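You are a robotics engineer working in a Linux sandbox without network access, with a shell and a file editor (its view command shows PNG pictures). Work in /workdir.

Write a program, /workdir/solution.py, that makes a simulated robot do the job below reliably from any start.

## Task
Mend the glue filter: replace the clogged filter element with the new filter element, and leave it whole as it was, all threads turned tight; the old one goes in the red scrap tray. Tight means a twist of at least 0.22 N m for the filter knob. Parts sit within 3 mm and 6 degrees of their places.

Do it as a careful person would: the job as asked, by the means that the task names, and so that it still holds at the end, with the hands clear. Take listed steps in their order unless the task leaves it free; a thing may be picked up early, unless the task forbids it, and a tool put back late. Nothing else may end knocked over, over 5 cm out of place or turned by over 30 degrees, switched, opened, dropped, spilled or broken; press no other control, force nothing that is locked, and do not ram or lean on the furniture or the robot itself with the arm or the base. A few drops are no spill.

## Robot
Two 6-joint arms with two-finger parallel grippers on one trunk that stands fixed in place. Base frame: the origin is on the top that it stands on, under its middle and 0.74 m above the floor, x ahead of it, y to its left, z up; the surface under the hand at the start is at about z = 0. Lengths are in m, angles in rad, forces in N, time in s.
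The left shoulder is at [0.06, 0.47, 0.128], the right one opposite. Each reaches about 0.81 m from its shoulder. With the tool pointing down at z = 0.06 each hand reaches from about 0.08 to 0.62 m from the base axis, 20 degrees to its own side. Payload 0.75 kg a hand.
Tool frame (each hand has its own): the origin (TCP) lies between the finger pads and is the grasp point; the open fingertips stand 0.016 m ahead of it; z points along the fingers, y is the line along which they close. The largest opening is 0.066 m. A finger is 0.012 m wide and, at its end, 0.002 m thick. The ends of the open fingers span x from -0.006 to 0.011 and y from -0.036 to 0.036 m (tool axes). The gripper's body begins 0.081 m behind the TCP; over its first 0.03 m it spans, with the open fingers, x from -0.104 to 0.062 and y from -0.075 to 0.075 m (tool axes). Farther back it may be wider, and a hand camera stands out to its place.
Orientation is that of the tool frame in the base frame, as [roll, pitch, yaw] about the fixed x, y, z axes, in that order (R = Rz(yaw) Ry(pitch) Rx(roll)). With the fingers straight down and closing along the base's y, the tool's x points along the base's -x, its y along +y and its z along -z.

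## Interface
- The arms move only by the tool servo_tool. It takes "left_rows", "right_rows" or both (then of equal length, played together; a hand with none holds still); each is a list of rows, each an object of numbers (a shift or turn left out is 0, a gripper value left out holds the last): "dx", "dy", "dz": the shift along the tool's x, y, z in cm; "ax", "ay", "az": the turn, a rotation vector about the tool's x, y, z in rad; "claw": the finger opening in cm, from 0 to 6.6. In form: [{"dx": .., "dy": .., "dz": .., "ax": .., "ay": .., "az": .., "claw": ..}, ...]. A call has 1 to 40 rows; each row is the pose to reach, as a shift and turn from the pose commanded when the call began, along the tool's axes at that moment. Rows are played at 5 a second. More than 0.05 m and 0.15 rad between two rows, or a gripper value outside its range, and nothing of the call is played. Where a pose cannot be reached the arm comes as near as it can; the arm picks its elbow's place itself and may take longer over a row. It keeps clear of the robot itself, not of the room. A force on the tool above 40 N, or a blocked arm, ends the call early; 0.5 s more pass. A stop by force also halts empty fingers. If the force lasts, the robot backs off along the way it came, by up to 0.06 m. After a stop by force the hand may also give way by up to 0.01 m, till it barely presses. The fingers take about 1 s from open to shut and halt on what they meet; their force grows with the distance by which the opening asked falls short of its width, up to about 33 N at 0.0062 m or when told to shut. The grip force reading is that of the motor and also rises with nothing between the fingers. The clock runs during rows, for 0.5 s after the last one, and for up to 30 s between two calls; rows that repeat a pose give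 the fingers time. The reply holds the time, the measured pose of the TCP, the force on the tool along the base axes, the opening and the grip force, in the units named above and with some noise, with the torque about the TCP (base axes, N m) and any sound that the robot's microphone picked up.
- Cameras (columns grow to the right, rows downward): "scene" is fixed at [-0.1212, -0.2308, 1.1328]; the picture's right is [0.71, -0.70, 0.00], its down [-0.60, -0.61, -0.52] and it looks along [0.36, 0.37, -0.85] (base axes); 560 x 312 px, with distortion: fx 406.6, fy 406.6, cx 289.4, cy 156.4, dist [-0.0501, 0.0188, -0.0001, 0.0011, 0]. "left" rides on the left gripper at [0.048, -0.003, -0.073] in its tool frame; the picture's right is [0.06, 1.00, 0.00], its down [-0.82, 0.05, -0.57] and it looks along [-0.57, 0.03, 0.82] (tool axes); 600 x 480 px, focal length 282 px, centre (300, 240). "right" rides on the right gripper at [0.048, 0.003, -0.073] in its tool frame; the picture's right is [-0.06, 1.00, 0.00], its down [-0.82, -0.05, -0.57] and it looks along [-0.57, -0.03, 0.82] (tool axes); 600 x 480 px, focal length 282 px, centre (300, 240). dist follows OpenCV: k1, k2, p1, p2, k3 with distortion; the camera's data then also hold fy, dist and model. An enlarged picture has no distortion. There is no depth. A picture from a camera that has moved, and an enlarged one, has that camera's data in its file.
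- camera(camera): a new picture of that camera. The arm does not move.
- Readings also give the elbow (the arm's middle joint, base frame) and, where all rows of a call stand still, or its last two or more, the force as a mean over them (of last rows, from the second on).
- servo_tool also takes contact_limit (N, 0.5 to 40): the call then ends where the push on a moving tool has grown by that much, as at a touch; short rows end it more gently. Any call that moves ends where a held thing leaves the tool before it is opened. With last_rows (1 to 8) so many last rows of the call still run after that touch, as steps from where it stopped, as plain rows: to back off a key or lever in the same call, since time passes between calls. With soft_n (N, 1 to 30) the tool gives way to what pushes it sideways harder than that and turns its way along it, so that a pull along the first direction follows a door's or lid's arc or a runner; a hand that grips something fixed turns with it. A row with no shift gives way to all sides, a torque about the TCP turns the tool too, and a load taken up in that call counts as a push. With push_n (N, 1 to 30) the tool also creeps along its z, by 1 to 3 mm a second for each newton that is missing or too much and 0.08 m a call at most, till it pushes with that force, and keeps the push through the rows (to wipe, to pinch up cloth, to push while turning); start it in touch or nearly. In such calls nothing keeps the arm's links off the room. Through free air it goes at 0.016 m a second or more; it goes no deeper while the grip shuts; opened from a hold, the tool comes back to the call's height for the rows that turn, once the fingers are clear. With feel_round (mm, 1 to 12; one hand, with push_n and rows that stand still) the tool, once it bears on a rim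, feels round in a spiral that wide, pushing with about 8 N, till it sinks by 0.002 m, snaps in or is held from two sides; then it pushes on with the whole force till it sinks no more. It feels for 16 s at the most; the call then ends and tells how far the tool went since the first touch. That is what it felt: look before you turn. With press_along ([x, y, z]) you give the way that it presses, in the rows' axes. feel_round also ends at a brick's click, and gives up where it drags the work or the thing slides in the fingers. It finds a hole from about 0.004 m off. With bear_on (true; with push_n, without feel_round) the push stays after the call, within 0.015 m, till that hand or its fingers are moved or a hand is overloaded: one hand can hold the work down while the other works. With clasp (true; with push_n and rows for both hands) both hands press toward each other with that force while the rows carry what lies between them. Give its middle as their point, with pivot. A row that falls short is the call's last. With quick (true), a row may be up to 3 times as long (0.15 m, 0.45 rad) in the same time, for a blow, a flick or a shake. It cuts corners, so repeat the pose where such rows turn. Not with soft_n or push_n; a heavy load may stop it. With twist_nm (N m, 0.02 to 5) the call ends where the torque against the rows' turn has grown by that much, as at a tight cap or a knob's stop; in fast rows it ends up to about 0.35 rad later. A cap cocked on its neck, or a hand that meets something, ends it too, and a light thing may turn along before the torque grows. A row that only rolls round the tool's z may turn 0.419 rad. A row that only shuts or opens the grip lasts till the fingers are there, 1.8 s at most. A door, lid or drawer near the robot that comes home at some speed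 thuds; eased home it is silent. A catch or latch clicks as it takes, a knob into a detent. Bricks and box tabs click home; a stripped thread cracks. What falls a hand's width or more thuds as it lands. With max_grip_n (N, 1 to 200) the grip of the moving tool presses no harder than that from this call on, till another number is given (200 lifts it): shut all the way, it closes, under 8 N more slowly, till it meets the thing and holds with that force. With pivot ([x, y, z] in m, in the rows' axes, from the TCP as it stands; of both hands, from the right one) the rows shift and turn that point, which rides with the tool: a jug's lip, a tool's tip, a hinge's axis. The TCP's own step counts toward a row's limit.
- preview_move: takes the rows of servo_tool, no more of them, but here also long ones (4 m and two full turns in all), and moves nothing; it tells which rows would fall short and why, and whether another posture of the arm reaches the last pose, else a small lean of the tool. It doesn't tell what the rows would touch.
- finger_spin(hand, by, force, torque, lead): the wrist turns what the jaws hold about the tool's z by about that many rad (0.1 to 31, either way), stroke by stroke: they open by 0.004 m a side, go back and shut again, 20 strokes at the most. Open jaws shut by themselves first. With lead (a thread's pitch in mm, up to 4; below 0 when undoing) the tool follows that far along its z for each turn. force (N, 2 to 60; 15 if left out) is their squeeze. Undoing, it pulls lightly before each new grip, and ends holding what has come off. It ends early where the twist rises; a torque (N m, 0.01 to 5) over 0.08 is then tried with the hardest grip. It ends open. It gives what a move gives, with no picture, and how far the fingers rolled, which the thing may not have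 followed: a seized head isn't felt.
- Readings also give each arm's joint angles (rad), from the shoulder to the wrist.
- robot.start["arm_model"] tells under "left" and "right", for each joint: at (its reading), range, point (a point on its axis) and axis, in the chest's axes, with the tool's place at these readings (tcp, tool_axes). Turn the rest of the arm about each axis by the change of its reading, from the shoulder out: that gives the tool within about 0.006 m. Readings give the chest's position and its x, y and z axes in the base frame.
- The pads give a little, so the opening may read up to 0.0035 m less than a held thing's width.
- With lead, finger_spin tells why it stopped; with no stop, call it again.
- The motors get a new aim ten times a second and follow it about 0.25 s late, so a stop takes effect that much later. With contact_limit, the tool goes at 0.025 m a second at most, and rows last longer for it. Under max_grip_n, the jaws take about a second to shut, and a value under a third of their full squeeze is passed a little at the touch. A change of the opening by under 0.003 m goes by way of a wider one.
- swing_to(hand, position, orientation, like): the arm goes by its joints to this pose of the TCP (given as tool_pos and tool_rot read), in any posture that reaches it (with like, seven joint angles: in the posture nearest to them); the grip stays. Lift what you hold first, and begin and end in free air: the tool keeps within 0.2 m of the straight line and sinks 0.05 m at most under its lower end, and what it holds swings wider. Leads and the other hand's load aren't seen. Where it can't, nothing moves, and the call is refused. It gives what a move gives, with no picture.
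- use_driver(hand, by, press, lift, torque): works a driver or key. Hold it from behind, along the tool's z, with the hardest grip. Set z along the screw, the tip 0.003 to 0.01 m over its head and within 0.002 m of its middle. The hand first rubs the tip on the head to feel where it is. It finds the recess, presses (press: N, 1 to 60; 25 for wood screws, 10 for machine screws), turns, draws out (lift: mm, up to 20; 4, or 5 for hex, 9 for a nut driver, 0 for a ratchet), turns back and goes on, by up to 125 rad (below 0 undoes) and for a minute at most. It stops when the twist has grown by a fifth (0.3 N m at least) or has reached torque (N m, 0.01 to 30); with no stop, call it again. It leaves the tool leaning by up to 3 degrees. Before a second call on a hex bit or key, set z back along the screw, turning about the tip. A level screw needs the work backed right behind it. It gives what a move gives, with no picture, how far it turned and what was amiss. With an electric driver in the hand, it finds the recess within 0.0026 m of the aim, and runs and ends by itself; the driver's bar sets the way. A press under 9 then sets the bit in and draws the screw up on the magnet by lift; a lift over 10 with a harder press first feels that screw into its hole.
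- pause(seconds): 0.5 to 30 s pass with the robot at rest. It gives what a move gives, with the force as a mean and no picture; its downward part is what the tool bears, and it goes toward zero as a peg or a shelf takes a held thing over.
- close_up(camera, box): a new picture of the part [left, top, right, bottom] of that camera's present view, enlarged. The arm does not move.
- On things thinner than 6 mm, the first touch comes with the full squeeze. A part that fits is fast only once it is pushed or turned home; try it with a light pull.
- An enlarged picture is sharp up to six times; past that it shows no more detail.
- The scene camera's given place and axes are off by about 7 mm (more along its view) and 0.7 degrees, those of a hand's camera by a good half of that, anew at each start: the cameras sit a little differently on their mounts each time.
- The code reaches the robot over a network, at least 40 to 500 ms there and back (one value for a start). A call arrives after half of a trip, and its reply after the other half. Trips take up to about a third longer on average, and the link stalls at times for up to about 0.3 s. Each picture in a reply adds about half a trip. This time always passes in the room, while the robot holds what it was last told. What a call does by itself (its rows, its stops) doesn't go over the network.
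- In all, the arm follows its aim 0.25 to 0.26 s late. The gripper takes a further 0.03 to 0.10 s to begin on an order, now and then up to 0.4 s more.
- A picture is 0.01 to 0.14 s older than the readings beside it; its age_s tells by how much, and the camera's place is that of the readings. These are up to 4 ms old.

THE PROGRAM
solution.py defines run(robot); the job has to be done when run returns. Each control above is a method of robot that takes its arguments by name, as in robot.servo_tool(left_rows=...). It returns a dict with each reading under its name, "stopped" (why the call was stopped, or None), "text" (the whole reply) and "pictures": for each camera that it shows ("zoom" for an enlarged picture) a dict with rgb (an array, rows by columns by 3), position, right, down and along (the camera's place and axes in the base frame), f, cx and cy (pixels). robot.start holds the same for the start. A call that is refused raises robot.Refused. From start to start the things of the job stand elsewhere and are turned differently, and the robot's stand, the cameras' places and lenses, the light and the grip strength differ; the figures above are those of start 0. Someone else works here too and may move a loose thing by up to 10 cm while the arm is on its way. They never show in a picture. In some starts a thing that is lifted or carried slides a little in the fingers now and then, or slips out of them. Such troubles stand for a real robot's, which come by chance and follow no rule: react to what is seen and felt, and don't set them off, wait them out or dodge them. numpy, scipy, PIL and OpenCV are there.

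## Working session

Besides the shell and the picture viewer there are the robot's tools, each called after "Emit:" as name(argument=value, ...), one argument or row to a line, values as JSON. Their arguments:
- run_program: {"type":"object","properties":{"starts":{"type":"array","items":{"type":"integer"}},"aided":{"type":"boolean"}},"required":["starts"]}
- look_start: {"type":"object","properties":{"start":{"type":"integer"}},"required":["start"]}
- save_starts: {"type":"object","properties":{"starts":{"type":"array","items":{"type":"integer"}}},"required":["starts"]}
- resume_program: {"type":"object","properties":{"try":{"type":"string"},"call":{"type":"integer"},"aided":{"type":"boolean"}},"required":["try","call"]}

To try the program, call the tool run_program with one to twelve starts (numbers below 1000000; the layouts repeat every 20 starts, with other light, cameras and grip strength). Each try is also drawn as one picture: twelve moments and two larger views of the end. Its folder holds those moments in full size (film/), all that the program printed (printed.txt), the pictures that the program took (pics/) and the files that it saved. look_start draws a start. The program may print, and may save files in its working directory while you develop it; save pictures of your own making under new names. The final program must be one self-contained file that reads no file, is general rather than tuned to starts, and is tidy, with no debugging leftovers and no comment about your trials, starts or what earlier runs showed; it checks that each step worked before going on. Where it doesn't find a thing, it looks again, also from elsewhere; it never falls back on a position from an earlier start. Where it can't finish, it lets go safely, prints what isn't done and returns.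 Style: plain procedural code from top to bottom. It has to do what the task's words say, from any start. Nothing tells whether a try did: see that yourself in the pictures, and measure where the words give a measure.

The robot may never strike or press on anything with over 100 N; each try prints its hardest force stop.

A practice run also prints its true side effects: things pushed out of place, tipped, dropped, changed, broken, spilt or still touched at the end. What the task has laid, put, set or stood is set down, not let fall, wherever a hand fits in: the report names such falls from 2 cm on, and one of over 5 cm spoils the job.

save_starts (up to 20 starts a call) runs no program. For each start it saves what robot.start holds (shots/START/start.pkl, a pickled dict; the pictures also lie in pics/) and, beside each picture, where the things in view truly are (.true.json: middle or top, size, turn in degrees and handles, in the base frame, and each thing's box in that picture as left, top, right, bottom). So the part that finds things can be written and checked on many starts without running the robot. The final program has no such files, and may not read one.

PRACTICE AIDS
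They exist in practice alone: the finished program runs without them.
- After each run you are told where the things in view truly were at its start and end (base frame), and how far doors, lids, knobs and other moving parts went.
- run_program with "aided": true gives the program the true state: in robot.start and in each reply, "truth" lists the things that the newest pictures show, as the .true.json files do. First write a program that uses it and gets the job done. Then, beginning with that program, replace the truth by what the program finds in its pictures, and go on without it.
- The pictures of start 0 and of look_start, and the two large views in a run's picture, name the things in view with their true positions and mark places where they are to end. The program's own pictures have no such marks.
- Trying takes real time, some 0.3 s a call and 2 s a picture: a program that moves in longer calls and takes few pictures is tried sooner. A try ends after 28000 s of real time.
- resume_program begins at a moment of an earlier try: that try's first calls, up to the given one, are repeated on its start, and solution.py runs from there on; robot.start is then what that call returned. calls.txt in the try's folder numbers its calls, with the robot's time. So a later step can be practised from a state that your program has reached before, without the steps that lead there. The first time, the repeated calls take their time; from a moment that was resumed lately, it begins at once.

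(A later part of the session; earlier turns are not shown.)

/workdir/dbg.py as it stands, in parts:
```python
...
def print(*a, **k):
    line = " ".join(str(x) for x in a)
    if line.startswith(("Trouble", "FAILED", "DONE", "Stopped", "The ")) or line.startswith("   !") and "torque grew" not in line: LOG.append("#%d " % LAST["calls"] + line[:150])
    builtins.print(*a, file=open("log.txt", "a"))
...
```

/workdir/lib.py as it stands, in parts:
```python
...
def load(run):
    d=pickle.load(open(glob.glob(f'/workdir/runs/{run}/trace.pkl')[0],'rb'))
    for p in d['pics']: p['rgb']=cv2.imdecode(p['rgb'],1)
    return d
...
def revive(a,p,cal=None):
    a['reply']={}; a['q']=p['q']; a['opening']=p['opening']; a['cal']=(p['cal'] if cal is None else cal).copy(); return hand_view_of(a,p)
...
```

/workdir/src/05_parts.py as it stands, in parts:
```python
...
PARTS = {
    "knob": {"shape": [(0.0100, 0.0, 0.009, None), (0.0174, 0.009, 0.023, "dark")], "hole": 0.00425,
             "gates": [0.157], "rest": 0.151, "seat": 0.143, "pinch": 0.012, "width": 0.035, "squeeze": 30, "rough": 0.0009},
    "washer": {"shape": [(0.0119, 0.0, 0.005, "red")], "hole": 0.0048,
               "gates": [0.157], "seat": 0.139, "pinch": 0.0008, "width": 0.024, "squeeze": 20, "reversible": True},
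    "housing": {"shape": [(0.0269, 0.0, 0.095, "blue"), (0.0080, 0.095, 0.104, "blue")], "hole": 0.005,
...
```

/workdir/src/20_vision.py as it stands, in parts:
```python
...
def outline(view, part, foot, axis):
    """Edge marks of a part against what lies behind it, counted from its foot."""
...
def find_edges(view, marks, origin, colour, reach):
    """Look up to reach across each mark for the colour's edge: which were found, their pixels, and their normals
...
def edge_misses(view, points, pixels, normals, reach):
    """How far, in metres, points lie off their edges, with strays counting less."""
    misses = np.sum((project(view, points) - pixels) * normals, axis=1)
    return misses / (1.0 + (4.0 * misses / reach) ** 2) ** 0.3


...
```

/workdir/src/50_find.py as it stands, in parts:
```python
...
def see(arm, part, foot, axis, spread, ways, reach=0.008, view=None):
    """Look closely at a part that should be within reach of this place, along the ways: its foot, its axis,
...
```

```bash
cd /workdir; ls runs | tail -30; grep -v guess runs/034_start45/log.txt | cut -c1-220 | head -150; cat t_pic.py t_white.py mont.py
```

```text
028_start5
029_start5
030_start10
031_start10
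032_start25
032_start28
032_start30
032_start31
032_start32
032_start33
032_start35
032_start40
032_start45
032_start50
033_start21
033_start23
033_start29
033_start34
033_start36
033_start37
033_start38
033_start45
034_start21
034_start22
034_start24
034_start26
034_start27
034_start29
034_start39
034_start45
  start filter [0.092 0.031 0.035] [(0.57, array([0.093, 0.031, 0.035])), (0.28, array([-0.162,  0.079,  0.035])), (0.15, array([0.218, 0.128, 0.035]))]
  start new element [0.209 0.12  0.   ] [(0.56, array([0.209, 0.116, 0.   ])), (0.31, array([0.07, 0.05, 0.  ])), (0.25, array([-0.137,  0.249,  0.   ]))]
  start tray 0.8801245093345642 [-0.0081 -0.2506  0.004 ]
white [200. 194. 176.] [231.8593 223.1117 203.1463]
right cal [  -0.3    3.3    9.8  -20.6   13.8   -2.    -4.4    1.4    2.1    0.9   -0.6   -4.8   -0.2    7.   -11.5    0.5    0.4   -2.5   -2.6   -0.2    0.3 1573.8] 1.0 7
tray [ 0.0034 -0.2511  0.004 ] [ 0.0023 -0.2448  0.004 ] 0.8592979907989502 432
white [147. 137. 119.] [251.2494 238.35   214.7353]
left cal [  12.5    2.3   57.   -20.2  -43.9    7.6   -9.3   -4.7   -7.2    0.7    8.8    2.5   -1.4   -3.3    7.5    5.1   -0.3   -7.4  -10.9    1.1    0.1 1554.6] 0.9923830250272034 7
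tray [-0.0052 -0.2498  0.004 ] [-0.0097 -0.2609  0.004 ] 0.6592638492584229 774
== ready: call 46
  see #48 knob on rod foot [ 97.4  25.7 142.5] moved [ 0.1 -0.1 -0.5] tilt [-0. -0.] share 0.84 TRUE [0.102, 0.03, 0.155] foot [0.143, 0.166] tilt 0
   hover left t 124.0 miss [-1.4 -0.1 27.8] deg [ 0.3 -0.2 -0.1] F [0.3, -2.7, 0.7]
   down left t 127.4 miss [ 0.7  1.7 -1.2] deg [ 0.2 -0.1  0. ] F [0.2, 4.0, -2.4]
   settled left t 129.6 miss [ 1.  -0.4  0.4] deg [-0.4 -0.   0.1] F [0.9, -3.7, 1.2]
range -2.80433 0.6493668958364494
   regrip left t 132.5 miss [ 1.9 -0.6  0.4] deg [-0.3 -0.1  0. ] F [-0.6, -0.8, 0.0]
twisted left t 136.8 p [ 97.8  26.2 171.8] tilt [-0.11  0.55] w 34.8 g 33.1 F [-0.8, 8.1, -2.3] M [-0.11, 0.19, -0.07] 
   regrip left t 141.7 miss [2.3 1.7 0.5] deg [ 0.4  0.1 -0. ] F [-0.5, -0.1, -0.4]
twisted left t 150.4 p [ 98.1  25.7 171.9] tilt [0.19 0.44] w 34.4 g 32.8 F [-0.1, 5.6, -3.6] M [-0.02, 0.24, -0.07] 
   regrip left t 155.4 miss [1.3 2.3 0.6] deg [ 0.4 -0.2 -0. ] F [-1.0, 1.6, -0.9]
twisted left t 162.0 p [ 97.4  24.3 171.8] tilt [-0.05 -0.04] w 34.0 g 33.4 F [0.4, 0.4, -4.8] M [-0.05, 0.3, 0.0] 
   regrip left t 166.9 miss [ 1.4  0.  -0.6] deg [-0.1  0.  -0. ] F [-0.3, 2.0, -1.8]
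twisted left t 171.2 p [ 97.9  25.4 172.8] tilt [0.06 0.33] w 34.8 g 33.2 F [-0.7, 5.4, -1.7] M [-0.16, 0.06, -0.07] 
   regrip left t 176.1 miss [ 1.1  1.8 -0.3] deg [ 0.2 -0.  -0. ] F [0.7, -0.4, 0.3]
twisted left t 182.7 p [ 97.6  25.2 173.9] tilt [0.13 0.23] w 33.7 g 33.0 F [0.0, 6.0, -4.2] M [-0.18, 0.22, -0.02] 
   regrip left t 187.6 miss [ 1.6  1.1 -0.3] deg [ 0.1 -0.2  0. ] F [-0.5, -0.2, -0.7]
twisted left t 191.7 p [ 97.3  24.3 174.8] tilt [0.1  0.03] w 34.8 g 32.8 F [0.7, -0.6, -9.2] M [-0.19, 0.28, -0.03] 
   regrip left t 196.6 miss [1.5 0.5 0.1] deg [-0.2 -0.1  0. ] F [0.0, 2.6, -1.4]
twisted left t 200.9 p [ 97.7  25.1 176. ] tilt [0.09 0.2 ] w 34.0 g 32.8 F [-0.3, 3.4, -0.6] M [-0.06, 0.07, -0.11] 
   regrip left t 205.8 miss [1.8 0.8 0.6] deg [ 0.1 -0.2 -0. ] F [-0.4, -1.1, 0.1]
twisted left t 212.0 p [ 97.6  24.7 175.5] tilt [0.25 0.01] w 34.8 g 32.9 F [0.9, 0.8, 0.1] M [0.12, 0.25, -0.06] 
   regrip left t 216.9 miss [ 1.7  0.6 -0.5] deg [-0.2 -0.2 -0. ] F [0.0, -1.2, -0.6]
twisted left t 221.3 p [ 97.5  25.2 176.5] tilt [0.1  0.03] w 34.8 g 32.9 F [-0.6, 5.1, -5.2] M [-0.06, 0.11, -0.04] 
   regrip left t 226.2 miss [1.7 1.1 0. ] deg [-0.1 -0.1 -0. ] F [0.7, 2.7, -1.4]
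twisted left t 232.7 p [ 97.7  25.4 177.7] tilt [0.01 0.11] w 34.0 g 33.2 F [-0.4, 5.5, -4.9] M [-0.12, 0.21, 0.0] 
rise -0.0 left t 234.5 p [ 97.7  25.4 177.7] tilt [0.06 0.1 ] w 34.0 g 32.8 F [-0.3, 1.1, -8.4] M [-0.27, -0.14, -0.01] 
   regrip left t 239.3 miss [1.8 1.3 0.4] deg [ 0.1 -0.   0. ] F [-0.3, 0.6, -1.5]
twisted left t 245.9 p [ 97.7  25.  179.3] tilt [0.08 0.08] w 34.8 g 32.5 F [-0.9, 1.9, -1.5] M [-0.04, 0.0, -0.01] 
rise 2.4 left t 247.7 p [ 97.4  24.5 181.7] tilt [ 0.02 -0.15] w 34.8 g 33.0 F [-0.3, -1.3, -0.6] M [-0.03, -0.04, -0.02] 
  see #136 knob held foot [ 97.4  25.8 152.1] moved [ 0.1 -0.1 -0.9] tilt [ 0.2 -0.3] share 1.00 TRUE [0.102, 0.03, 0.165] foot [0.154, 0.177] tilt 0
  hold [-1.2  0.4 29.6] [ 0.4 -0.4]
lifted left t 249.7 p [ 97.1  24.1 193.9] tilt [-0.1  -0.12] w 34.8 g 32.7 F [-0.3, -0.9, -0.3] M [-0.01, -0.04, 0.05] 
  see #140 knob held foot [ 84.5 173.6 120.2] moved [-0.8 -1.   0.5] tilt [0.3 1. ] share 0.98 TRUE [0.087, 0.178, 0.132] foot [0.121, 0.144] tilt 1
  hold [-2.2 -0.4 29.1] [ 1.1 -0.3]
  bare 981 981 0
   set down left t 265.0 miss [-0.1 -1.2 -0.3] deg [0.1 0.2 0.1] F [-0.5, -3.3, 5.9]
  see #145 knob on table foot [ 82.2 203.1  -0.5] moved [-0.2  0.5 -0.5] tilt [-0.  0.] share 1.00 TRUE [0.084, 0.207, 0.012] foot [0.0, 0.023] tilt 0
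== taking off the knob: call 145
  see #147 washer on rod foot [ 97.2  26.  138.9] moved [-0.   0.2 -0.1] tilt [-0.  0.] share 1.00 TRUE [0.102, 0.03, 0.141] foot [0.139, 0.144] tilt 0
   hover left t 273.9 miss [ 0.6 -0.7 35.6] deg [ 0.  -0.   0.2] F [-0.2, -1.0, -0.2]
   down left t 277.5 miss [ 0.5 -1.4 -0.4] deg [0.1 0.  0. ] F [1.2, -4.1, 1.4]
   settled left t 279.8 miss [ 0.1 -1.  -1.4] deg [0.1 0.1 0.2] F [0.6, -3.2, 0.5]
grip left t 281.2 p [ 97.4  22.4 154.4] tilt [-0.05  0.23] w 22.9 g 18.8 F [0.1, 2.0, 0.1] M [-0.14, -0.06, 0.0] 
  see #151 washer held foot [ 96.8  26.1 138.4] moved [-0.5  0.3 -0.6] tilt [-0.1  0.4] share 0.92 TRUE [0.101, 0.03, 0.141] foot [0.139, 0.144] tilt 0
  hold [ 3.7 -0.4 16.1] [ 0.7 -0. ]
lifted left t 283.5 p [ 96.7  22.  182.7] tilt [-0.    0.13] w 22.9 g 18.8 F [0.0, -1.6, 0.2] M [-0.02, -0.05, -0.04] 
  see #154 washer held foot [ 85.7 233.8 117.6] moved [-0.1 -0.6 -1.5] tilt [0.2 2.1] share 0.80 TRUE [0.087, 0.238, 0.121] foot [0.119, 0.124] tilt 1
  hold [ 3.1 -0.5 17.6] [2.7 0.2]
  stock knob 0.5 [ 81. 203.   0.] 0.9
  bare 697 697 0
   set down left t 294.9 miss [-0.5  0.8 -0.1] deg [-0.1 -0.2  0.2] F [-0.2, 2.8, -0.3]
  see #159 washer on table foot [ 81.8 264.1   0.3] moved [-0.4 -0.5  0.3] tilt [-0.  0.] share 0.88 TRUE [0.082, 0.267, 0.003] foot [0.0, 0.005] tilt 0
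== taking off the washer: call 159
  see #161 housing on rod foot [97.3 25.5 35. ] moved [ 0.  -0.3 -0. ] tilt [ 0.1 -0. ] share 0.54 TRUE [0.102, 0.03, 0.087] foot [0.035, 0.139] tilt 0
   hover left t 308.0 miss [ -1.2  -0.4 102.5] deg [ 0.1  0.1 -0. ] F [-0.4, 0.7, 0.1]
   down left t 314.3 miss [ 0.6 -1.2  0.6] deg [-0.1 -0.2  0.1] F [-0.8, 0.4, -0.5]
   settled left t 314.3 miss [ 0.6 -1.2  0.6] deg [-0.1 -0.2  0.1] F [-0.8, 0.4, -0.5]
grip left t 315.9 p [100.6  24.6  89.5] tilt [-0.1   0.01] w 52.9 g 33.3 F [0.0, 0.5, 0.2] M [-0.03, -0.04, -0.03] 
  see #166 housing held foot [97.3 25.2 35. ] moved [ 0.  -0.6 -0. ] tilt [ 0.3 -0.1] share 0.41 TRUE [0.102, 0.029, 0.087] foot [0.035, 0.139] tilt 0
  see #167 housing held foot [177.4   6.2 109. ] moved [45.1 -9.5 50. ] tilt [-55.5  13.1] share 0.53 TRUE [0.102, 0.029, 0.087] foot [0.035, 0.139] tilt 0
  see #167 housing held foot [176.7   4.7 106.8] moved [ 46.9 -11.7  53. ] tilt [-55.2  14.1] share 0.26 TRUE [0.102, 0.029, 0.087] foot [0.035, 0.139] tilt 0
  see #167 housing held foot [177.4   3.3  99.6] moved [ 50.8 -14.1  50.5] tilt [-54.   16.4] share 0.37 TRUE [0.102, 0.029, 0.087] foot [0.035, 0.139] tilt 0
  see #167 housing held foot [153.8   9.1  50.9] moved [31.1 -9.3  6. ] tilt [-39.1  11.1] share 0.12 TRUE [0.102, 0.029, 0.087] foot [0.035, 0.139] tilt 0
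  see #167 housing held foot [98.9 25.2 34.8] moved [-19.5   5.5  -6.5] tilt [-0.8 -0.1] share 0.37 TRUE [0.102, 0.029, 0.087] foot [0.035, 0.139] tilt 0
  see #167 housing held foot [98.  25.  34.9] moved [-15.5   3.9  -3.6] tilt [-0.3  0.1] share 0.41 TRUE [0.102, 0.029, 0.087] foot [0.035, 0.139] tilt 0
  see #167 housing held foot [97.9 25.  34.9] moved [-10.3   2.4  -1.6] tilt [-0.3  0. ] share 0.40 TRUE [0.102, 0.029, 0.087] foot [0.035, 0.139] tilt 0
  see #167 housing held foot [97.8 25.1 34.9] moved [-5.   0.9 -0.4] tilt [-0.2 -0. ] share 0.39 TRUE [0.102, 0.029, 0.087] foot [0.035, 0.139] tilt 0
  see #167 housing held foot [97.8 25.1 34.9] moved [ 0.5 -0.7 -0.1] tilt [-0.2 -0. ] share 0.40 TRUE [0.102, 0.029, 0.087] foot [0.035, 0.139] tilt 0
  see #167 housing held foot [95.6 25.6 35.3] moved [ 3.9 -1.8 -0.2] tilt [ 3.4 -0.8] share 0.32 TRUE [0.102, 0.029, 0.087] foot [0.035, 0.139] tilt 0
  see #167 housing held foot [97.  27.3 35.1] moved [10.7 -1.7 -1.8] tilt [ 4.2 -2.8] share 0.25 TRUE [0.102, 0.029, 0.087] foot [0.035, 0.139] tilt 0
  see #167 housing held foot [92.6 26.8 36.2] moved [11.5 -3.6 -3. ] tilt [28.4 -6.9] share 0.21 TRUE [0.102, 0.029, 0.087] foot [0.035, 0.139] tilt 0
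  see #167 housing held foot [92.1 27.5 36.6] moved [15.6 -4.4 -5.6] tilt [29.2 -8.8] share 0.18 TRUE [0.102, 0.029, 0.087] foot [0.035, 0.139] tilt 0
  see #167 housing held foot [91.5 27.9 36.9] moved [19.4 -5.2 -8.9] tilt [ 29.8 -10. ] share 0.17 TRUE [0.102, 0.029, 0.087] foot [0.035, 0.139] tilt 0
  see #167 housing held foot [89.6 30.5 39.9] moved [ 21.1  -3.7 -10.3] tilt [ 35.  -14.8] share 0.11 TRUE [0.102, 0.029, 0.087] foot [0.035, 0.139] tilt 0
  see #167 housing held foot [87.4 31.5 49.1] moved [22.  -3.5 -5.9] tilt [ 46.7 -12.8] share 0.05 TRUE [0.102, 0.029, 0.087] foot [0.035, 0.139] tilt 0
  see #167 housing held foot [88.6 29.8 42.1] moved [ 25.5  -6.  -18.2] tilt [ 46.8 -13.5] share 0.06 TRUE [0.102, 0.029, 0.087] foot [0.035, 0.139] tilt 0
  hold [-78.9   3.8 -19.7] [57.  -2.9]
lifted left t 322.3 p [100.9  23.9 144.8] tilt [-0.12 -0.03] w 52.9 g 32.9 F [-0.8, -3.0, -1.2] M [0.05, -0.02, -0.03] 
Trouble: there is no free place for the housing
Trouble: there is no free place for the housing
Trouble: there is no free place for the housing
The test drops it from [0.179 0.005 0.228]
   ! left 334.5 None ['heard: thud']
Trouble: the housing has left the fingers
  see #176 housing missing foot [93.3 29.4 96.9] moved [-3.9  3.6  0.9] tilt [ 2.8 -3.1] share 0.32 TRUE [0.108, 0.025, 0.115] foot [0.055, 0.175] tilt 17
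    ends [8.0, 0.0]
    ends [7.0, 0.0]
    ends [0.0, 10.0]
    ends [12.0, 0.0]
    ends [0.0, 11.4]
    ends [0.0, 10.1]
    ends [0.0, 10.3]
    ends [-4.9, 0.0]
    ends [10.0, 0.0]
    ends [6.0, 0.0]
    ends [10.0, 0.0]
    ends [10.0, 0.0]
    ends [10.0, 0.0]
  see #179 housing missing foot [92.2 31.  67. ] moved [-8.9 32.3 15. ] tilt [ 11.6 -11.7] share 0.78 TRUE [0.108, 0.025, 0.115] foot [0.055, 0.175] tilt 17
    ends [12.0, 0.0]
    ends [-12.0, 0.0]
    ends [12.0, 0.0]
    ends [12.0, 0.0]
    ends [0.0, 6.0]
    ends [12.0, 0.0]
    ends [0.0, 9.0]
    ends [0.0, -5.8]
    ends [7.0, 0.0]
    ends [10.0, 0.0]
    ends [12.0, 0.0]
    ends [6.0, 0.0]
    ends [10.0, 0.0]
    ends [9.0, 0.0]
  see #181 housing missing foot [92.3 30.7 66.3] moved [-10.4  10.3 -50.5] tilt [ 11.6 -11.8] share 0.82 TRUE [0.108, 0.025, 0.115] foot [0.055, 0.175] tilt 17
  see #183 housing on rod foot [92.2 27.4 64.5] moved [-0.1 -3.3 -1.8] tilt [11.9 -9.8] share 0.58 TRUE [0.108, 0.025, 0.115] foot [0.055, 0.175] tilt 17
   hover left t 364.9 miss [ 15.9 -14.6  81. ] deg [ 0.1 -0.1  0.2] F [-1.5, 7.2, -2.7]
   down left t 369.8 miss [ 0.4 -0.4 -1.3] deg [ 0.2 -0.  -0. ] F [0.4, -1.0, -0.7]
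   settled left t 369.8 miss [ 0.4 -0.4 -1.3] deg [ 0.2 -0.  -0. ] F [0.4, -1.0, -0.7]
grip left t 371.3 p [103.9  14.7 114.4] tilt [-11.44  11.96] w 52.9 g 32.5 F [1.0, -4.0, 1.6] M [0.19, 0.06, -0.01] 
  see #186 housing held foot [92.6 28.8 64.5] moved [0.4 1.3 0. ] tilt [ 11.5 -10.2] share 0.60 TRUE [0.107, 0.025, 0.115] foot [0.055, 0.175] tilt 16
  hold [ 3.2 -0.6 52.9] [1.8 0.2]
lifted left t 378.1 p [ 99.1  20.3 217.9] tilt [0.1  2.32] w 52.9 g 32.9 F [-0.1, 0.5, -1.8] M [0.14, -0.02, -0.02] 
  see #190 housing held foot [231.1 255.9 120.6] moved [-2.6  3.2  0.3] tilt [ 2.7 -3.7] share 0.38 TRUE [0.234, 0.259, 0.172] foot [0.118, 0.226] tilt 4
  see #191 housing held foot [284.6 187.  194.5] moved [ 29.  -37.6  52.1] tilt [-35.3  44.9] share 0.35 TRUE [0.234, 0.259, 0.172] foot [0.118, 0.226] tilt 4
  see #191 housing held foot [277.7 196.9 113.1] moved [ 23.7 -29.9 -24.3] tilt [-30.7  39. ] share 0.00 TRUE [0.234, 0.259, 0.172] foot [0.118, 0.226] tilt 4
  see #191 housing held foot [285.4 193.4 149.5] moved [ 33.5 -36.   16.5] tilt [-27.   38.9] share 0.21 TRUE [0.234, 0.259, 0.172] foot [0.118, 0.226] tilt 4
  see #191 housing held foot [267.5 212.7 141.4] moved [ 18.  -19.8  12.3] tilt [-20.7  24.2] share 0.37 TRUE [0.234, 0.259, 0.172] foot [0.118, 0.226] tilt 4
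  see #191 housing held foot [267.  218.6 124.3] moved [ 20.2 -17.5  -1.6] tilt [-21.5  21. ] share 0.28 TRUE [0.234, 0.259, 0.172] foot [0.118, 0.226] tilt 4
  see #191 housing held foot [247.4 236.7 118.1] moved [ 3.7 -3.2 -5.2] tilt [-7.8  8.2] share 0.35 TRUE [0.234, 0.259, 0.172] foot [0.118, 0.226] tilt 4
  see #191 housing held foot [244.9 241.2 118.7] moved [ 4.5 -2.8 -2.7] tilt [-7.   5.6] share 0.35 TRUE [0.234, 0.259, 0.172] foot [0.118, 0.226] tilt 4
  see #191 housing held foot [232.2 254.3 120.2] moved [-4.8  5.9 -0.3] tilt [ 1.9 -2.3] share 0.34 TRUE [0.234, 0.259, 0.172] foot [0.118, 0.226] tilt 4
  see #191 housing held foot [231.  255.9 120.6] moved [-2.6  3.2  0.3] tilt [ 2.8 -3.7] share 0.39 TRUE [0.234, 0.259, 0.172] foot [0.118, 0.226] tilt 4
  see #191 housing held foot [230.9 256.  120.7] moved [ 0.7 -1.1 -0.3] tilt [ 2.8 -3.6] share 0.38 TRUE [0.234, 0.259, 0.172] foot [0.118, 0.226] tilt 4
  see #191 housing held foot [231.2 257.8 121.2] moved [ 4.4 -3.5 -1.2] tilt [ 4.4 -7.1] share 0.27 TRUE [0.234, 0.259, 0.172] foot [0.118, 0.226] tilt 4
  see #191 housing held foot [228.4 258.8 121.8] moved [ 4.7 -6.4 -2.9] tilt [ 18.3 -21.3] share 0.20 TRUE [0.234, 0.259, 0.172] foot [0.118, 0.226] tilt 4
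  see #191 housing held foot [227.3 260.7 123.1] moved [ 6.5 -8.2 -4.6] tilt [ 21.6 -27.1] share 0.24 TRUE [0.234, 0.259, 0.172] foot [0.118, 0.226] tilt 4
  see #191 housing held foot [235.8 261.5 125. ] moved [ 17.6 -10.7  -6.4] tilt [ 19.5 -34.9] share 0.23 TRUE [0.234, 0.259, 0.172] foot [0.118, 0.226] tilt 4
  see #191 housing held foot [234.8 262.  126.9] moved [ 18.8 -13.   -8.8] tilt [ 22.2 -36.2] share 0.22 TRUE [0.234, 0.259, 0.172] foot [0.118, 0.226] tilt 4
  see #191 housing held foot [228.7 260.6 136.3] moved [ 14.5 -16.7  -4.1] tilt [ 32.2 -37. ] share 0.01 TRUE [0.234, 0.259, 0.172] foot [0.118, 0.226] tilt 4
  see #191 housing held foot [231.5 265.2 142.1] moved [ 18.7 -13.7  -3.4] tilt [ 31.9 -42.2] share 0.09 TRUE [0.234, 0.259, 0.172] foot [0.118, 0.226] tilt 4
from lib import *
import builtins, sys; print=builtins.print
d=load(sys.argv[1]); arms={s:dict(a) for s,a in d['arms'].items()}
t0,t1=float(sys.argv[2]),float(sys.argv[3]); ims=[]
for p in d['pics']:
    if t0<=p['t']<=t1:
        v=revive(arms[p['side']],p); im=show(v)
        if 'found' in p and p['found'][2]>0: im=draw(v,dict(PARTS[p['part']],name=p['part']),*p['found'][:2])
        cv2.putText(im,"%.0f %s #%s"%(p['t'],p['side'],p.get('call','')),(5,20),0,0.7,(255,255,0),2); ims.append(im)
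n=int(sys.argv[4]) if len(sys.argv)>4 else 9
mont(ims[:n],'v/a.png',3,0.7); print(len(ims))
from lib import *
import builtins, sys; print=builtins.print
for run in sys.argv[1:]:
    d=load(run); arms={s:dict(a) for s,a in d['arms'].items()}
    for side in ('left','right'):
        out=[]
        for p in d['pics']:
            if p['side']==side and p['f']<300 or p['side']==side and p['t']<110:
                v=revive(arms[side],p)
                pts=np.array([d['site']+r*level(a) for r in (0.09,0.11,0.13) for a in np.arange(24)*np.pi/12])
                px=project(v,pts)[None]; c=sample(v['image'],px,np.nan)[0]; ok=(sample(unblocked(v),px)[0]>0.5)&np.isfinite(c[:,0])&((pts-v['eye'])@v['axes'][:,2]>0)
                if ok.sum()>10: out.append(np.median(c[ok],axis=0))
        out=np.array(out); print(run,side,arms[side]['white'],len(out),'first',np.round(out[0],2),'median',np.round(np.median(out,axis=0),2),'range',np.round(np.percentile(out.mean(1),[10,90]),2))
import sys
from PIL import Image, ImageDraw
def mont(files, out, cols=2, scale=1.0, label=True):
    ims=[Image.open(f).convert('RGB') if isinstance(f,str) else Image.fromarray(f) for f in files]
    ims=[i.resize((int(i.width*scale),int(i.height*scale)),Image.LANCZOS) for i in ims]
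    w=max(i.width for i in ims);h=max(i.height for i in ims)
    rows=(len(ims)+cols-1)//cols
    M=Image.new('RGB',(w*cols,h*rows))
    for k,i in enumerate(ims):
        M.paste(i,((k%cols)*w,(k//cols)*h))
        if label and isinstance(files[k],str): ImageDraw.Draw(M).text(((k%cols)*w+3,(k//cols)*h+3),files[k][-32:],fill=(255,255,0))
    M.save(out)
if __name__=='__main__':
    mont(sys.argv[4:],sys.argv[1],int(sys.argv[2]),float(sys.argv[3]))
```

```bash
cd /workdir; python3 t_pic.py 034_start45 295 400 9
```

```text
14
```

View /workdir/v/a.png

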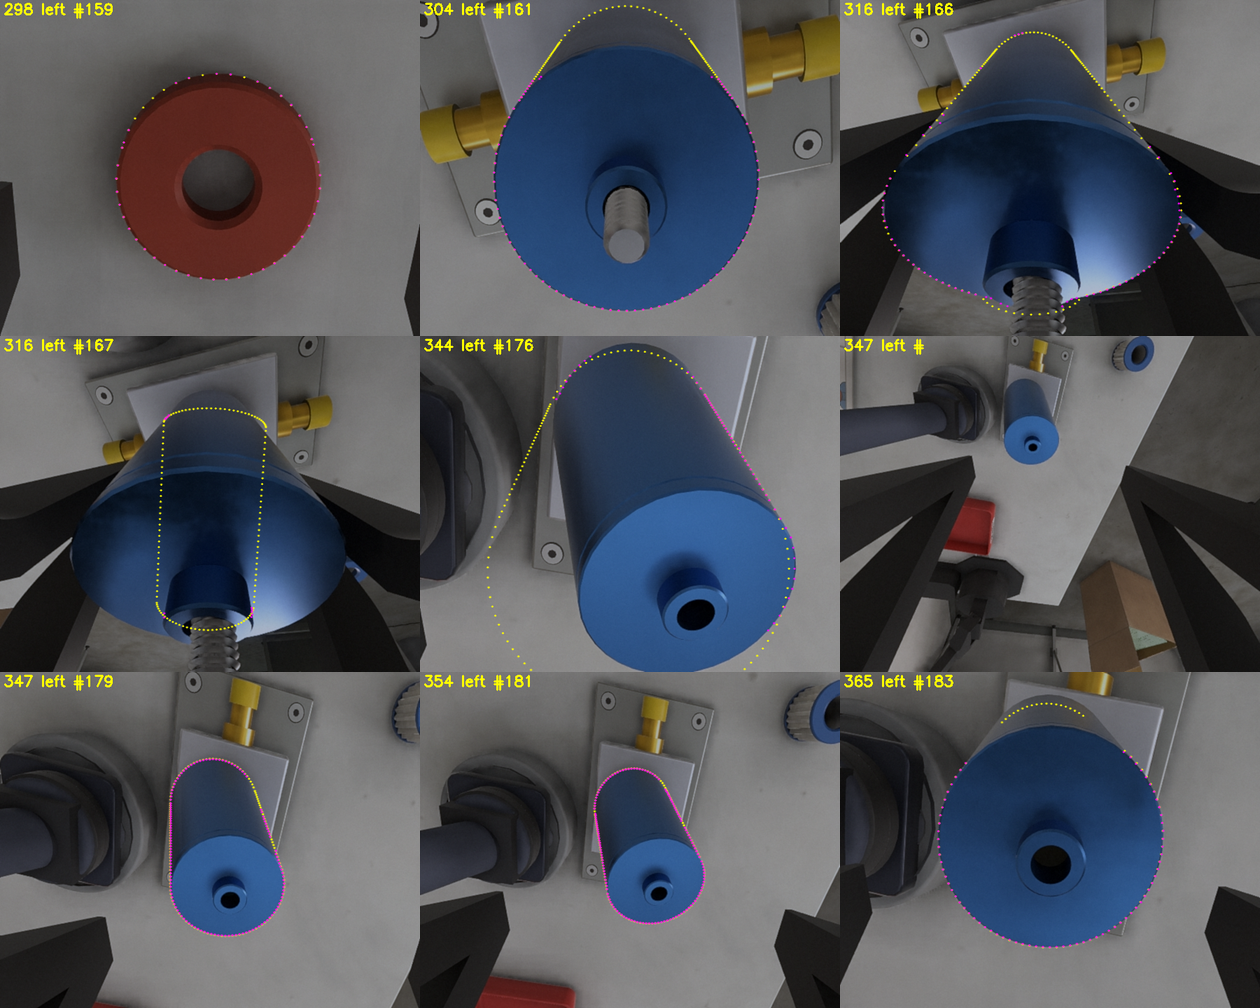

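```bash
cd /workdir; python3 t_white.py 034_start45 034_start21 034_start22 034_start24 034_start26 034_start27 034_start29 034_start39 033_start23 033_start34 033_start36 033_start37 033_start38; python3 t_pic.py 034_start45 60 112 9
```

```text
034_start45 left [251.2494 238.35   214.7353] 22 first [0.81 0.81 0.82] median [0.71 0.71 0.72] range [0.61 0.77]
034_start45 right [231.8593 223.1117 203.1463] 11 first [0.88 0.89 0.89] median [0.79 0.79 0.79] range [0.72 0.89]
034_start21 left [175.1582 172.4184 158.7397] 24 first [0.91 0.91 0.9 ] median [0.91 0.91 0.91] range [0.83 1.  ]
034_start21 right [176.2005 166.2958 150.4756] 12 first [0.93 0.93 0.93] median [0.82 0.81 0.8 ] range [0.78 0.91]
034_start22 left [172.2841 166.1604 156.4479] 16 first [0.88 0.88 0.88] median [0.87 0.87 0.87] range [0.81 0.93]
034_start22 right [169.9995 166.3194 156.8315] 12 first [0.91 0.92 0.91] median [0.91 0.91 0.91] range [0.88 0.93]
034_start24 left [172.1344 172.6635 158.025 ] 24 first [0.88 0.88 0.89] median [0.87 0.87 0.87] range [0.7  0.93]
034_start24 right [202.7392 165.5063 134.9855] 12 first [0.87 0.87 0.87] median [0.68 0.68 0.67] range [0.6  0.87]
034_start26 left [152.1475 148.2059 141.0271] 17 first [0.91 0.91 0.9 ] median [0.94 0.94 0.93] range [0.72 1.06]
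034_start26 right [151.0031 143.7926 132.7102] 11 first [0.89 0.89 0.88] median [0.77 0.77 0.76] range [0.66 0.89]
034_start27 left [161.4047 151.2    140.5585] 25 first [0.91 0.91 0.91] median [0.89 0.88 0.89] range [0.75 0.97]
034_start27 right [131.9965 122.8541 114.0891] 13 first [0.92 0.92 0.91] median [0.84 0.84 0.84] range [0.76 0.92]
034_start29 left [187.5563 178.742  167.0382] 32 first [0.87 0.87 0.87] median [0.79 0.78 0.78] range [0.69 0.84]
034_start29 right [165.9328 161.0499 154.35  ] 14 first [0.86 0.86 0.85] median [0.85 0.85 0.84] range [0.74 0.92]
034_start39 left [182.9563 177.2644 163.2207] 24 first [0.87 0.86 0.86] median [0.9  0.9  0.91] range [0.82 1.02]
034_start39 right [192.15   183.7931 166.4968] 12 first [0.89 0.88 0.89] median [0.81 0.8  0.8 ] range [0.75 0.88]
033_start23 left [181.5516 175.9078 167.8934] 24 first [0.86 0.86 0.86] median [0.86 0.86 0.86] range [0.7  0.96]
033_start23 right [156.8745 159.1099 159.0329] 9 first [0.86 0.86 0.86] median [0.86 0.86 0.86] range [0.77 0.99]
033_start34 left [147.8777 137.9274 130.1682] 20 first [0.86 0.86 0.85] median [0.92 0.92 0.91] range [0.76 1.04]
033_start34 right [156.4597 141.105  127.0023] 12 first [0.9 0.9 0.9] median [0.72 0.71 0.71] range [0.68 0.92]
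033_start36 left [183.4465 173.654  162.2127] 25 first [0.9 0.9 0.9] median [0.89 0.89 0.9 ] range [0.84 0.93]
033_start36 right [180.8517 173.2131 159.6041] 12 first [0.92 0.92 0.92] median [0.85 0.84 0.84] range [0.81 0.91]
033_start37 left [238.2044 230.8974 212.1328] 14 first [0.89 0.89 0.89] median [0.84 0.83 0.83] range [0.79 0.9 ]
033_start37 right [192.2156 186.9912 177.3023] 19 first [0.92 0.91 0.91] median [0.9 0.9 0.9] range [0.83 0.98]
033_start38 left [177.9483 171.7078 155.3344] 26 first [0.88 0.88 0.88] median [0.9  0.9  0.89] range [0.72 1.  ]
033_start38 right [191.5266 183.1819 168.1877] 12 first [0.89 0.88 0.88] median [0.72 0.72 0.71] range [0.66 0.82]
10
```

View /workdir/v/a.png

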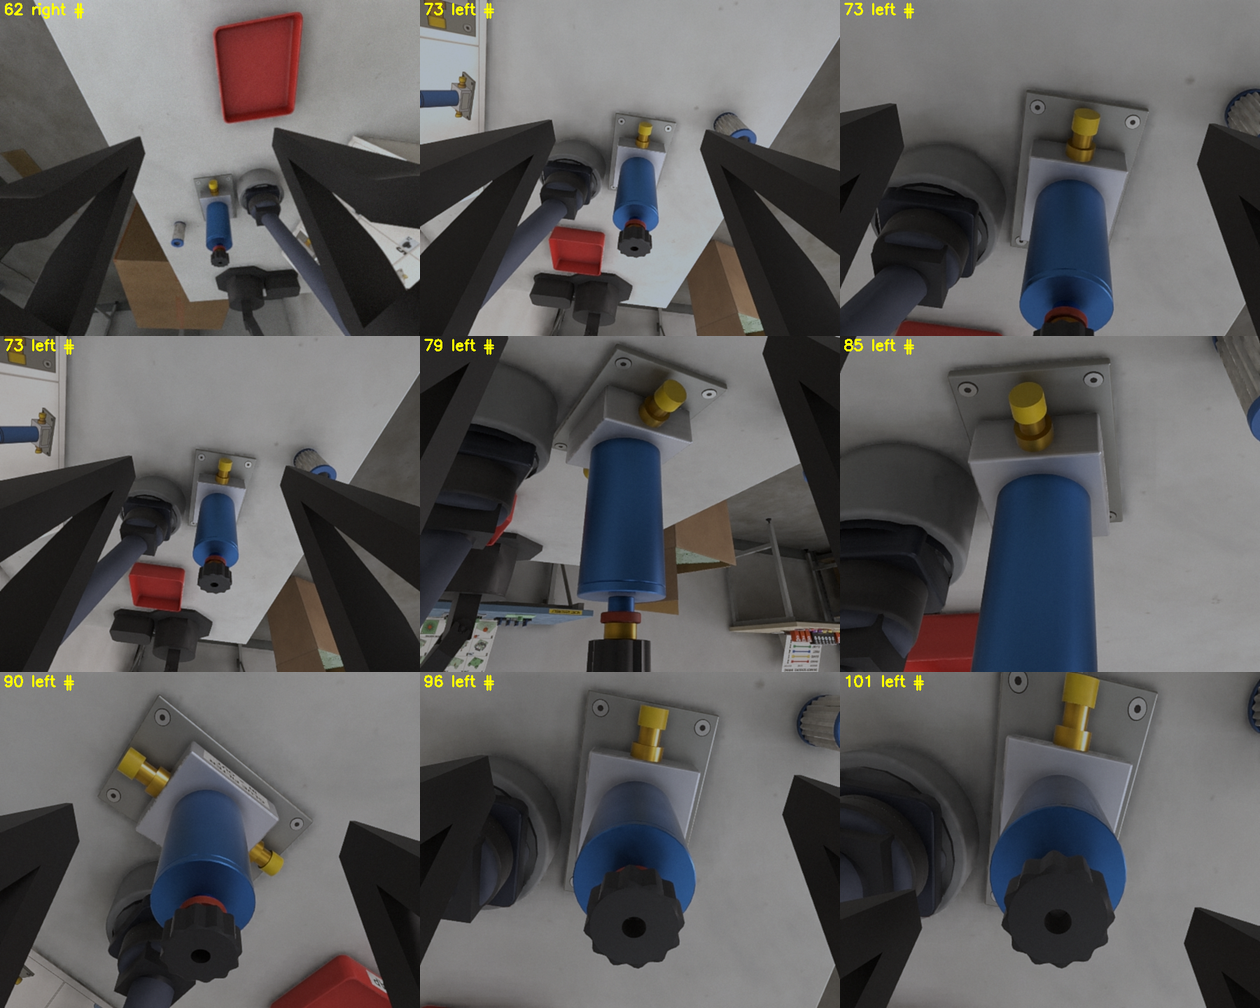

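```bash
cd /workdir; cat > t_hold.py <<'EOF'
from lib import *
import builtins, sys; print=builtins.print
H=dict(PARTS['housing'],name='housing')
for run in sys.argv[1:]:
    d=load(run); arms={s:dict(a) for s,a in d['arms'].items()}; out=[]
    for p in d['pics']:
        if p.get('part')=='housing' and p['state']=='held':
            v=revive(arms[p['side']],p)
            foot,axis=v['tool'][0]+v['tool'][1]@p['held']['foot'],v['tool'][1]@p['held']['axis']
            foot,axis,share=see(arms[p['side']],H,foot,axis,(0.002,0.002,0.05),v['tool'][1].T[[0,2]],0.008,v)
            m=outline(v,H,foot,axis); f,px,n=find_edges(v,m,foot,'blue',0.0008)
            good=np.zeros(len(m),bool); good[f]=np.abs(edge_misses(v,foot+m[f,0],px,n,0.0008))<0.00033
            z=m[:,0]@axis; top=(z>0.09)&(z<0.096)
            out.append("%.2f/%.2f(%d,%d)"%(share,good[top].mean() if top.any() else 0,top.sum(),len(m)))
    print(run,' '.join(out))
EOF
python3 t_hold.py $(cd runs; ls -d 032* 033* 034* | while read r; do [ -f $r/trace.pkl ] && echo $r; done); rm -f log.txt
```

```text
Traceback (most recent call last):
  File "/workdir/t_hold.py", line 10, in <module>
    foot,axis,share=see(arms[p['side']],H,foot,axis,(0.002,0.002,0.05),v['tool'][1].T[[0,2]],0.008,v)
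                    ~~~^^^^^^^^^^^^^^^^^^^^^^^^^^^^^^^^^^^^^^^^^^^^^^^^^^^^^^^^^^^^^^^^^^^^^^^^^^^^^^
  File "<string>", line 904, in see
  File "<string>", line 1746, in note
KeyError: 'state'
```

```bash
cd /workdir; sed -i 's/^H=dict/note=lambda *a: None\nH=dict/' t_hold.py; python3 t_hold.py $(cd runs; ls -d 032* 033* 034* | while read r; do [ -f $r/trace.pkl ] && echo $r; done); rm -f log.txt
```

```text
Traceback (most recent call last):
  File "/workdir/t_hold.py", line 11, in <module>
    foot,axis,share=see(arms[p['side']],H,foot,axis,(0.002,0.002,0.05),v['tool'][1].T[[0,2]],0.008,v)
                    ~~~^^^^^^^^^^^^^^^^^^^^^^^^^^^^^^^^^^^^^^^^^^^^^^^^^^^^^^^^^^^^^^^^^^^^^^^^^^^^^^
  File "<string>", line 904, in see
  File "<string>", line 1746, in note
KeyError: 'state'
```

```bash
cd /workdir; sed -i 's/^note=lambda \*a: None/import lib; lib.note=lambda *a: None/' t_hold.py; python3 t_hold.py $(cd runs; ls -d 032* 033* 034* | while read r; do [ -f $r/trace.pkl ] && echo $r; done); rm -f log.txt
```

```text
032_start25 0.68/0.91(65,152) 0.86/1.00(65,152) 0.61/0.97(65,152) 0.89/1.00(65,152) 0.89/1.00(65,152) 0.82/1.00(65,152) 0.66/0.89(65,152)
032_start28 0.68/0.92(64,152) 0.91/1.00(62,150) 0.57/0.94(62,152) 0.76/0.95(60,152) 0.76/0.95(60,152) 0.77/0.97(60,152) 0.71/0.98(60,152)
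032_start30 0.61/0.82(62,150) 0.82/0.94(64,152) 0.59/0.87(60,150) 0.87/0.89(62,152) 0.86/0.85(62,152) 0.74/0.87(62,152) 0.57/0.83(58,150)
032_start31 0.65/0.89(54,154) 0.77/0.94(54,154) 0.50/0.91(54,152) 0.69/0.87(54,152) 0.68/0.91(54,152) 0.68/0.89(54,152) 0.64/0.81(54,152)
032_start32 0.61/0.82(65,152) 0.84/0.98(65,152) 0.58/0.97(62,152) 0.66/0.98(60,152) 0.83/0.93(60,152) 0.82/0.95(60,152) 0.77/0.93(60,152) 0.68/0.90(60,152)
032_start33 0.80/0.98(56,152) 0.74/0.98(56,152) 0.70/1.00(58,152) 0.78/0.98(58,152) 0.78/0.97(58,152) 0.85/1.00(58,152) 0.80/0.97(58,152)
032_start35 0.73/0.93(56,152) 0.84/0.96(56,152) 0.66/0.96(56,152) 0.77/0.88(56,152) 0.82/0.95(56,152) 0.78/0.95(56,152) 0.71/0.95(56,152)
032_start40 0.70/0.94(62,152) 0.82/0.98(62,152) 0.66/0.95(60,152) 0.75/0.95(60,152) 0.74/0.95(60,152) 0.75/0.97(60,152) 0.72/0.96(56,150)
032_start45 0.68/0.98(54,154) 0.76/1.00(54,154) 0.62/1.00(56,152) 0.70/1.00(56,152) 0.69/1.00(56,152) 0.70/1.00(56,152) 0.66/1.00(56,152)
032_start50 0.76/0.86(65,152) 0.84/0.94(65,152) 0.69/0.97(65,152) 0.89/0.98(65,152) 0.91/1.00(65,152) 0.86/0.97(65,152) 0.80/0.88(65,152)
033_start23 0.67/0.88(64,150) 0.85/1.00(46,158) 0.85/0.98(48,158) 0.68/0.91(67,152) 0.73/1.00(67,152) 0.76/0.99(67,152) 0.71/0.96(67,152) 0.68/0.88(67,152)
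033_start29 0.71/0.88(65,152) 0.69/0.88(65,152) 0.92/0.91(65,152) 0.63/0.97(65,152)
033_start34 0.56/0.79(58,152) 0.80/0.84(58,152) 0.60/0.88(56,150) 0.56/0.85(53,149) 0.80/0.84(51,149) 0.79/0.84(51,149) 0.65/0.82(51,149) 0.54/0.84(49,149)
033_start36 0.64/0.89(56,152) 0.74/0.91(58,152) 0.73/0.92(52,150) 0.50/0.91(54,152) 0.57/0.96(56,152) 0.69/0.93(56,152) 0.68/0.94(54,150) 0.64/0.91(56,152) 0.59/0.91(58,150)
033_start37 0.80/0.91(65,152) 0.60/1.00(67,152) 0.80/1.00(58,143) 0.78/1.00(63,82) 0.77/1.00(63,82) 0.85/1.00(63,82) 0.72/0.89(63,82)
033_start38 0.75/0.89(63,152) 0.84/0.98(63,152) 0.80/0.95(63,152) 0.64/0.98(63,152) 0.84/1.00(61,152) 0.78/1.00(61,152) 0.64/0.97(63,152) 0.82/0.98(63,152) 0.84/1.00(63,152) 0.78/0.95(63,152) 0.71/0.86(63,152)
034_start21 0.58/0.85(52,156) 0.61/0.90(52,156) 0.71/1.00(35,141) 0.80/0.95(41,143) 0.77/0.95(41,141) 0.68/0.93(44,146) 0.62/1.00(45,145)
034_start22 0.71/0.89(65,152)
034_start24 0.63/0.78(63,152) 0.85/0.75(63,152) 0.98/0.98(63,152) 0.61/0.94(63,152) 0.77/0.92(63,152)
034_start26 0.70/0.86(69,152)
034_start27 0.82/0.91(65,152) 0.70/0.95(65,152) 0.69/0.98(56,172) 0.74/1.00(48,164) 0.68/0.98(65,152) 0.86/1.00(65,152) 0.81/0.97(65,152) 0.82/0.98(65,152) 0.78/0.86(65,152)
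034_start29 0.53/0.85(65,152) 0.72/1.00(69,152) 0.57/1.00(67,152) 0.57/0.99(67,152) 0.88/1.00(77,90) 0.90/1.00(83,90) 0.59/0.89(65,152) 0.87/0.98(63,152) 0.89/0.95(63,152) 0.81/0.98(65,152) 0.63/0.86(65,152)
034_start39 0.77/0.98(54,156) 0.79/1.00(52,156) 0.83/0.98(46,150) 0.75/0.96(48,148) 0.79/0.98(48,148) 0.74/0.96(48,148) 0.80/0.96(48,148)
034_start45 0.41/0.96(54,152) 0.40/0.93(54,152) 0.60/0.79(58,90) 0.38/0.91(54,156) 0.39/0.89(54,156) 0.41/0.94(54,156) 0.40/0.93(54,156) 0.36/0.91(54,156) 0.44/0.86(56,154)
```

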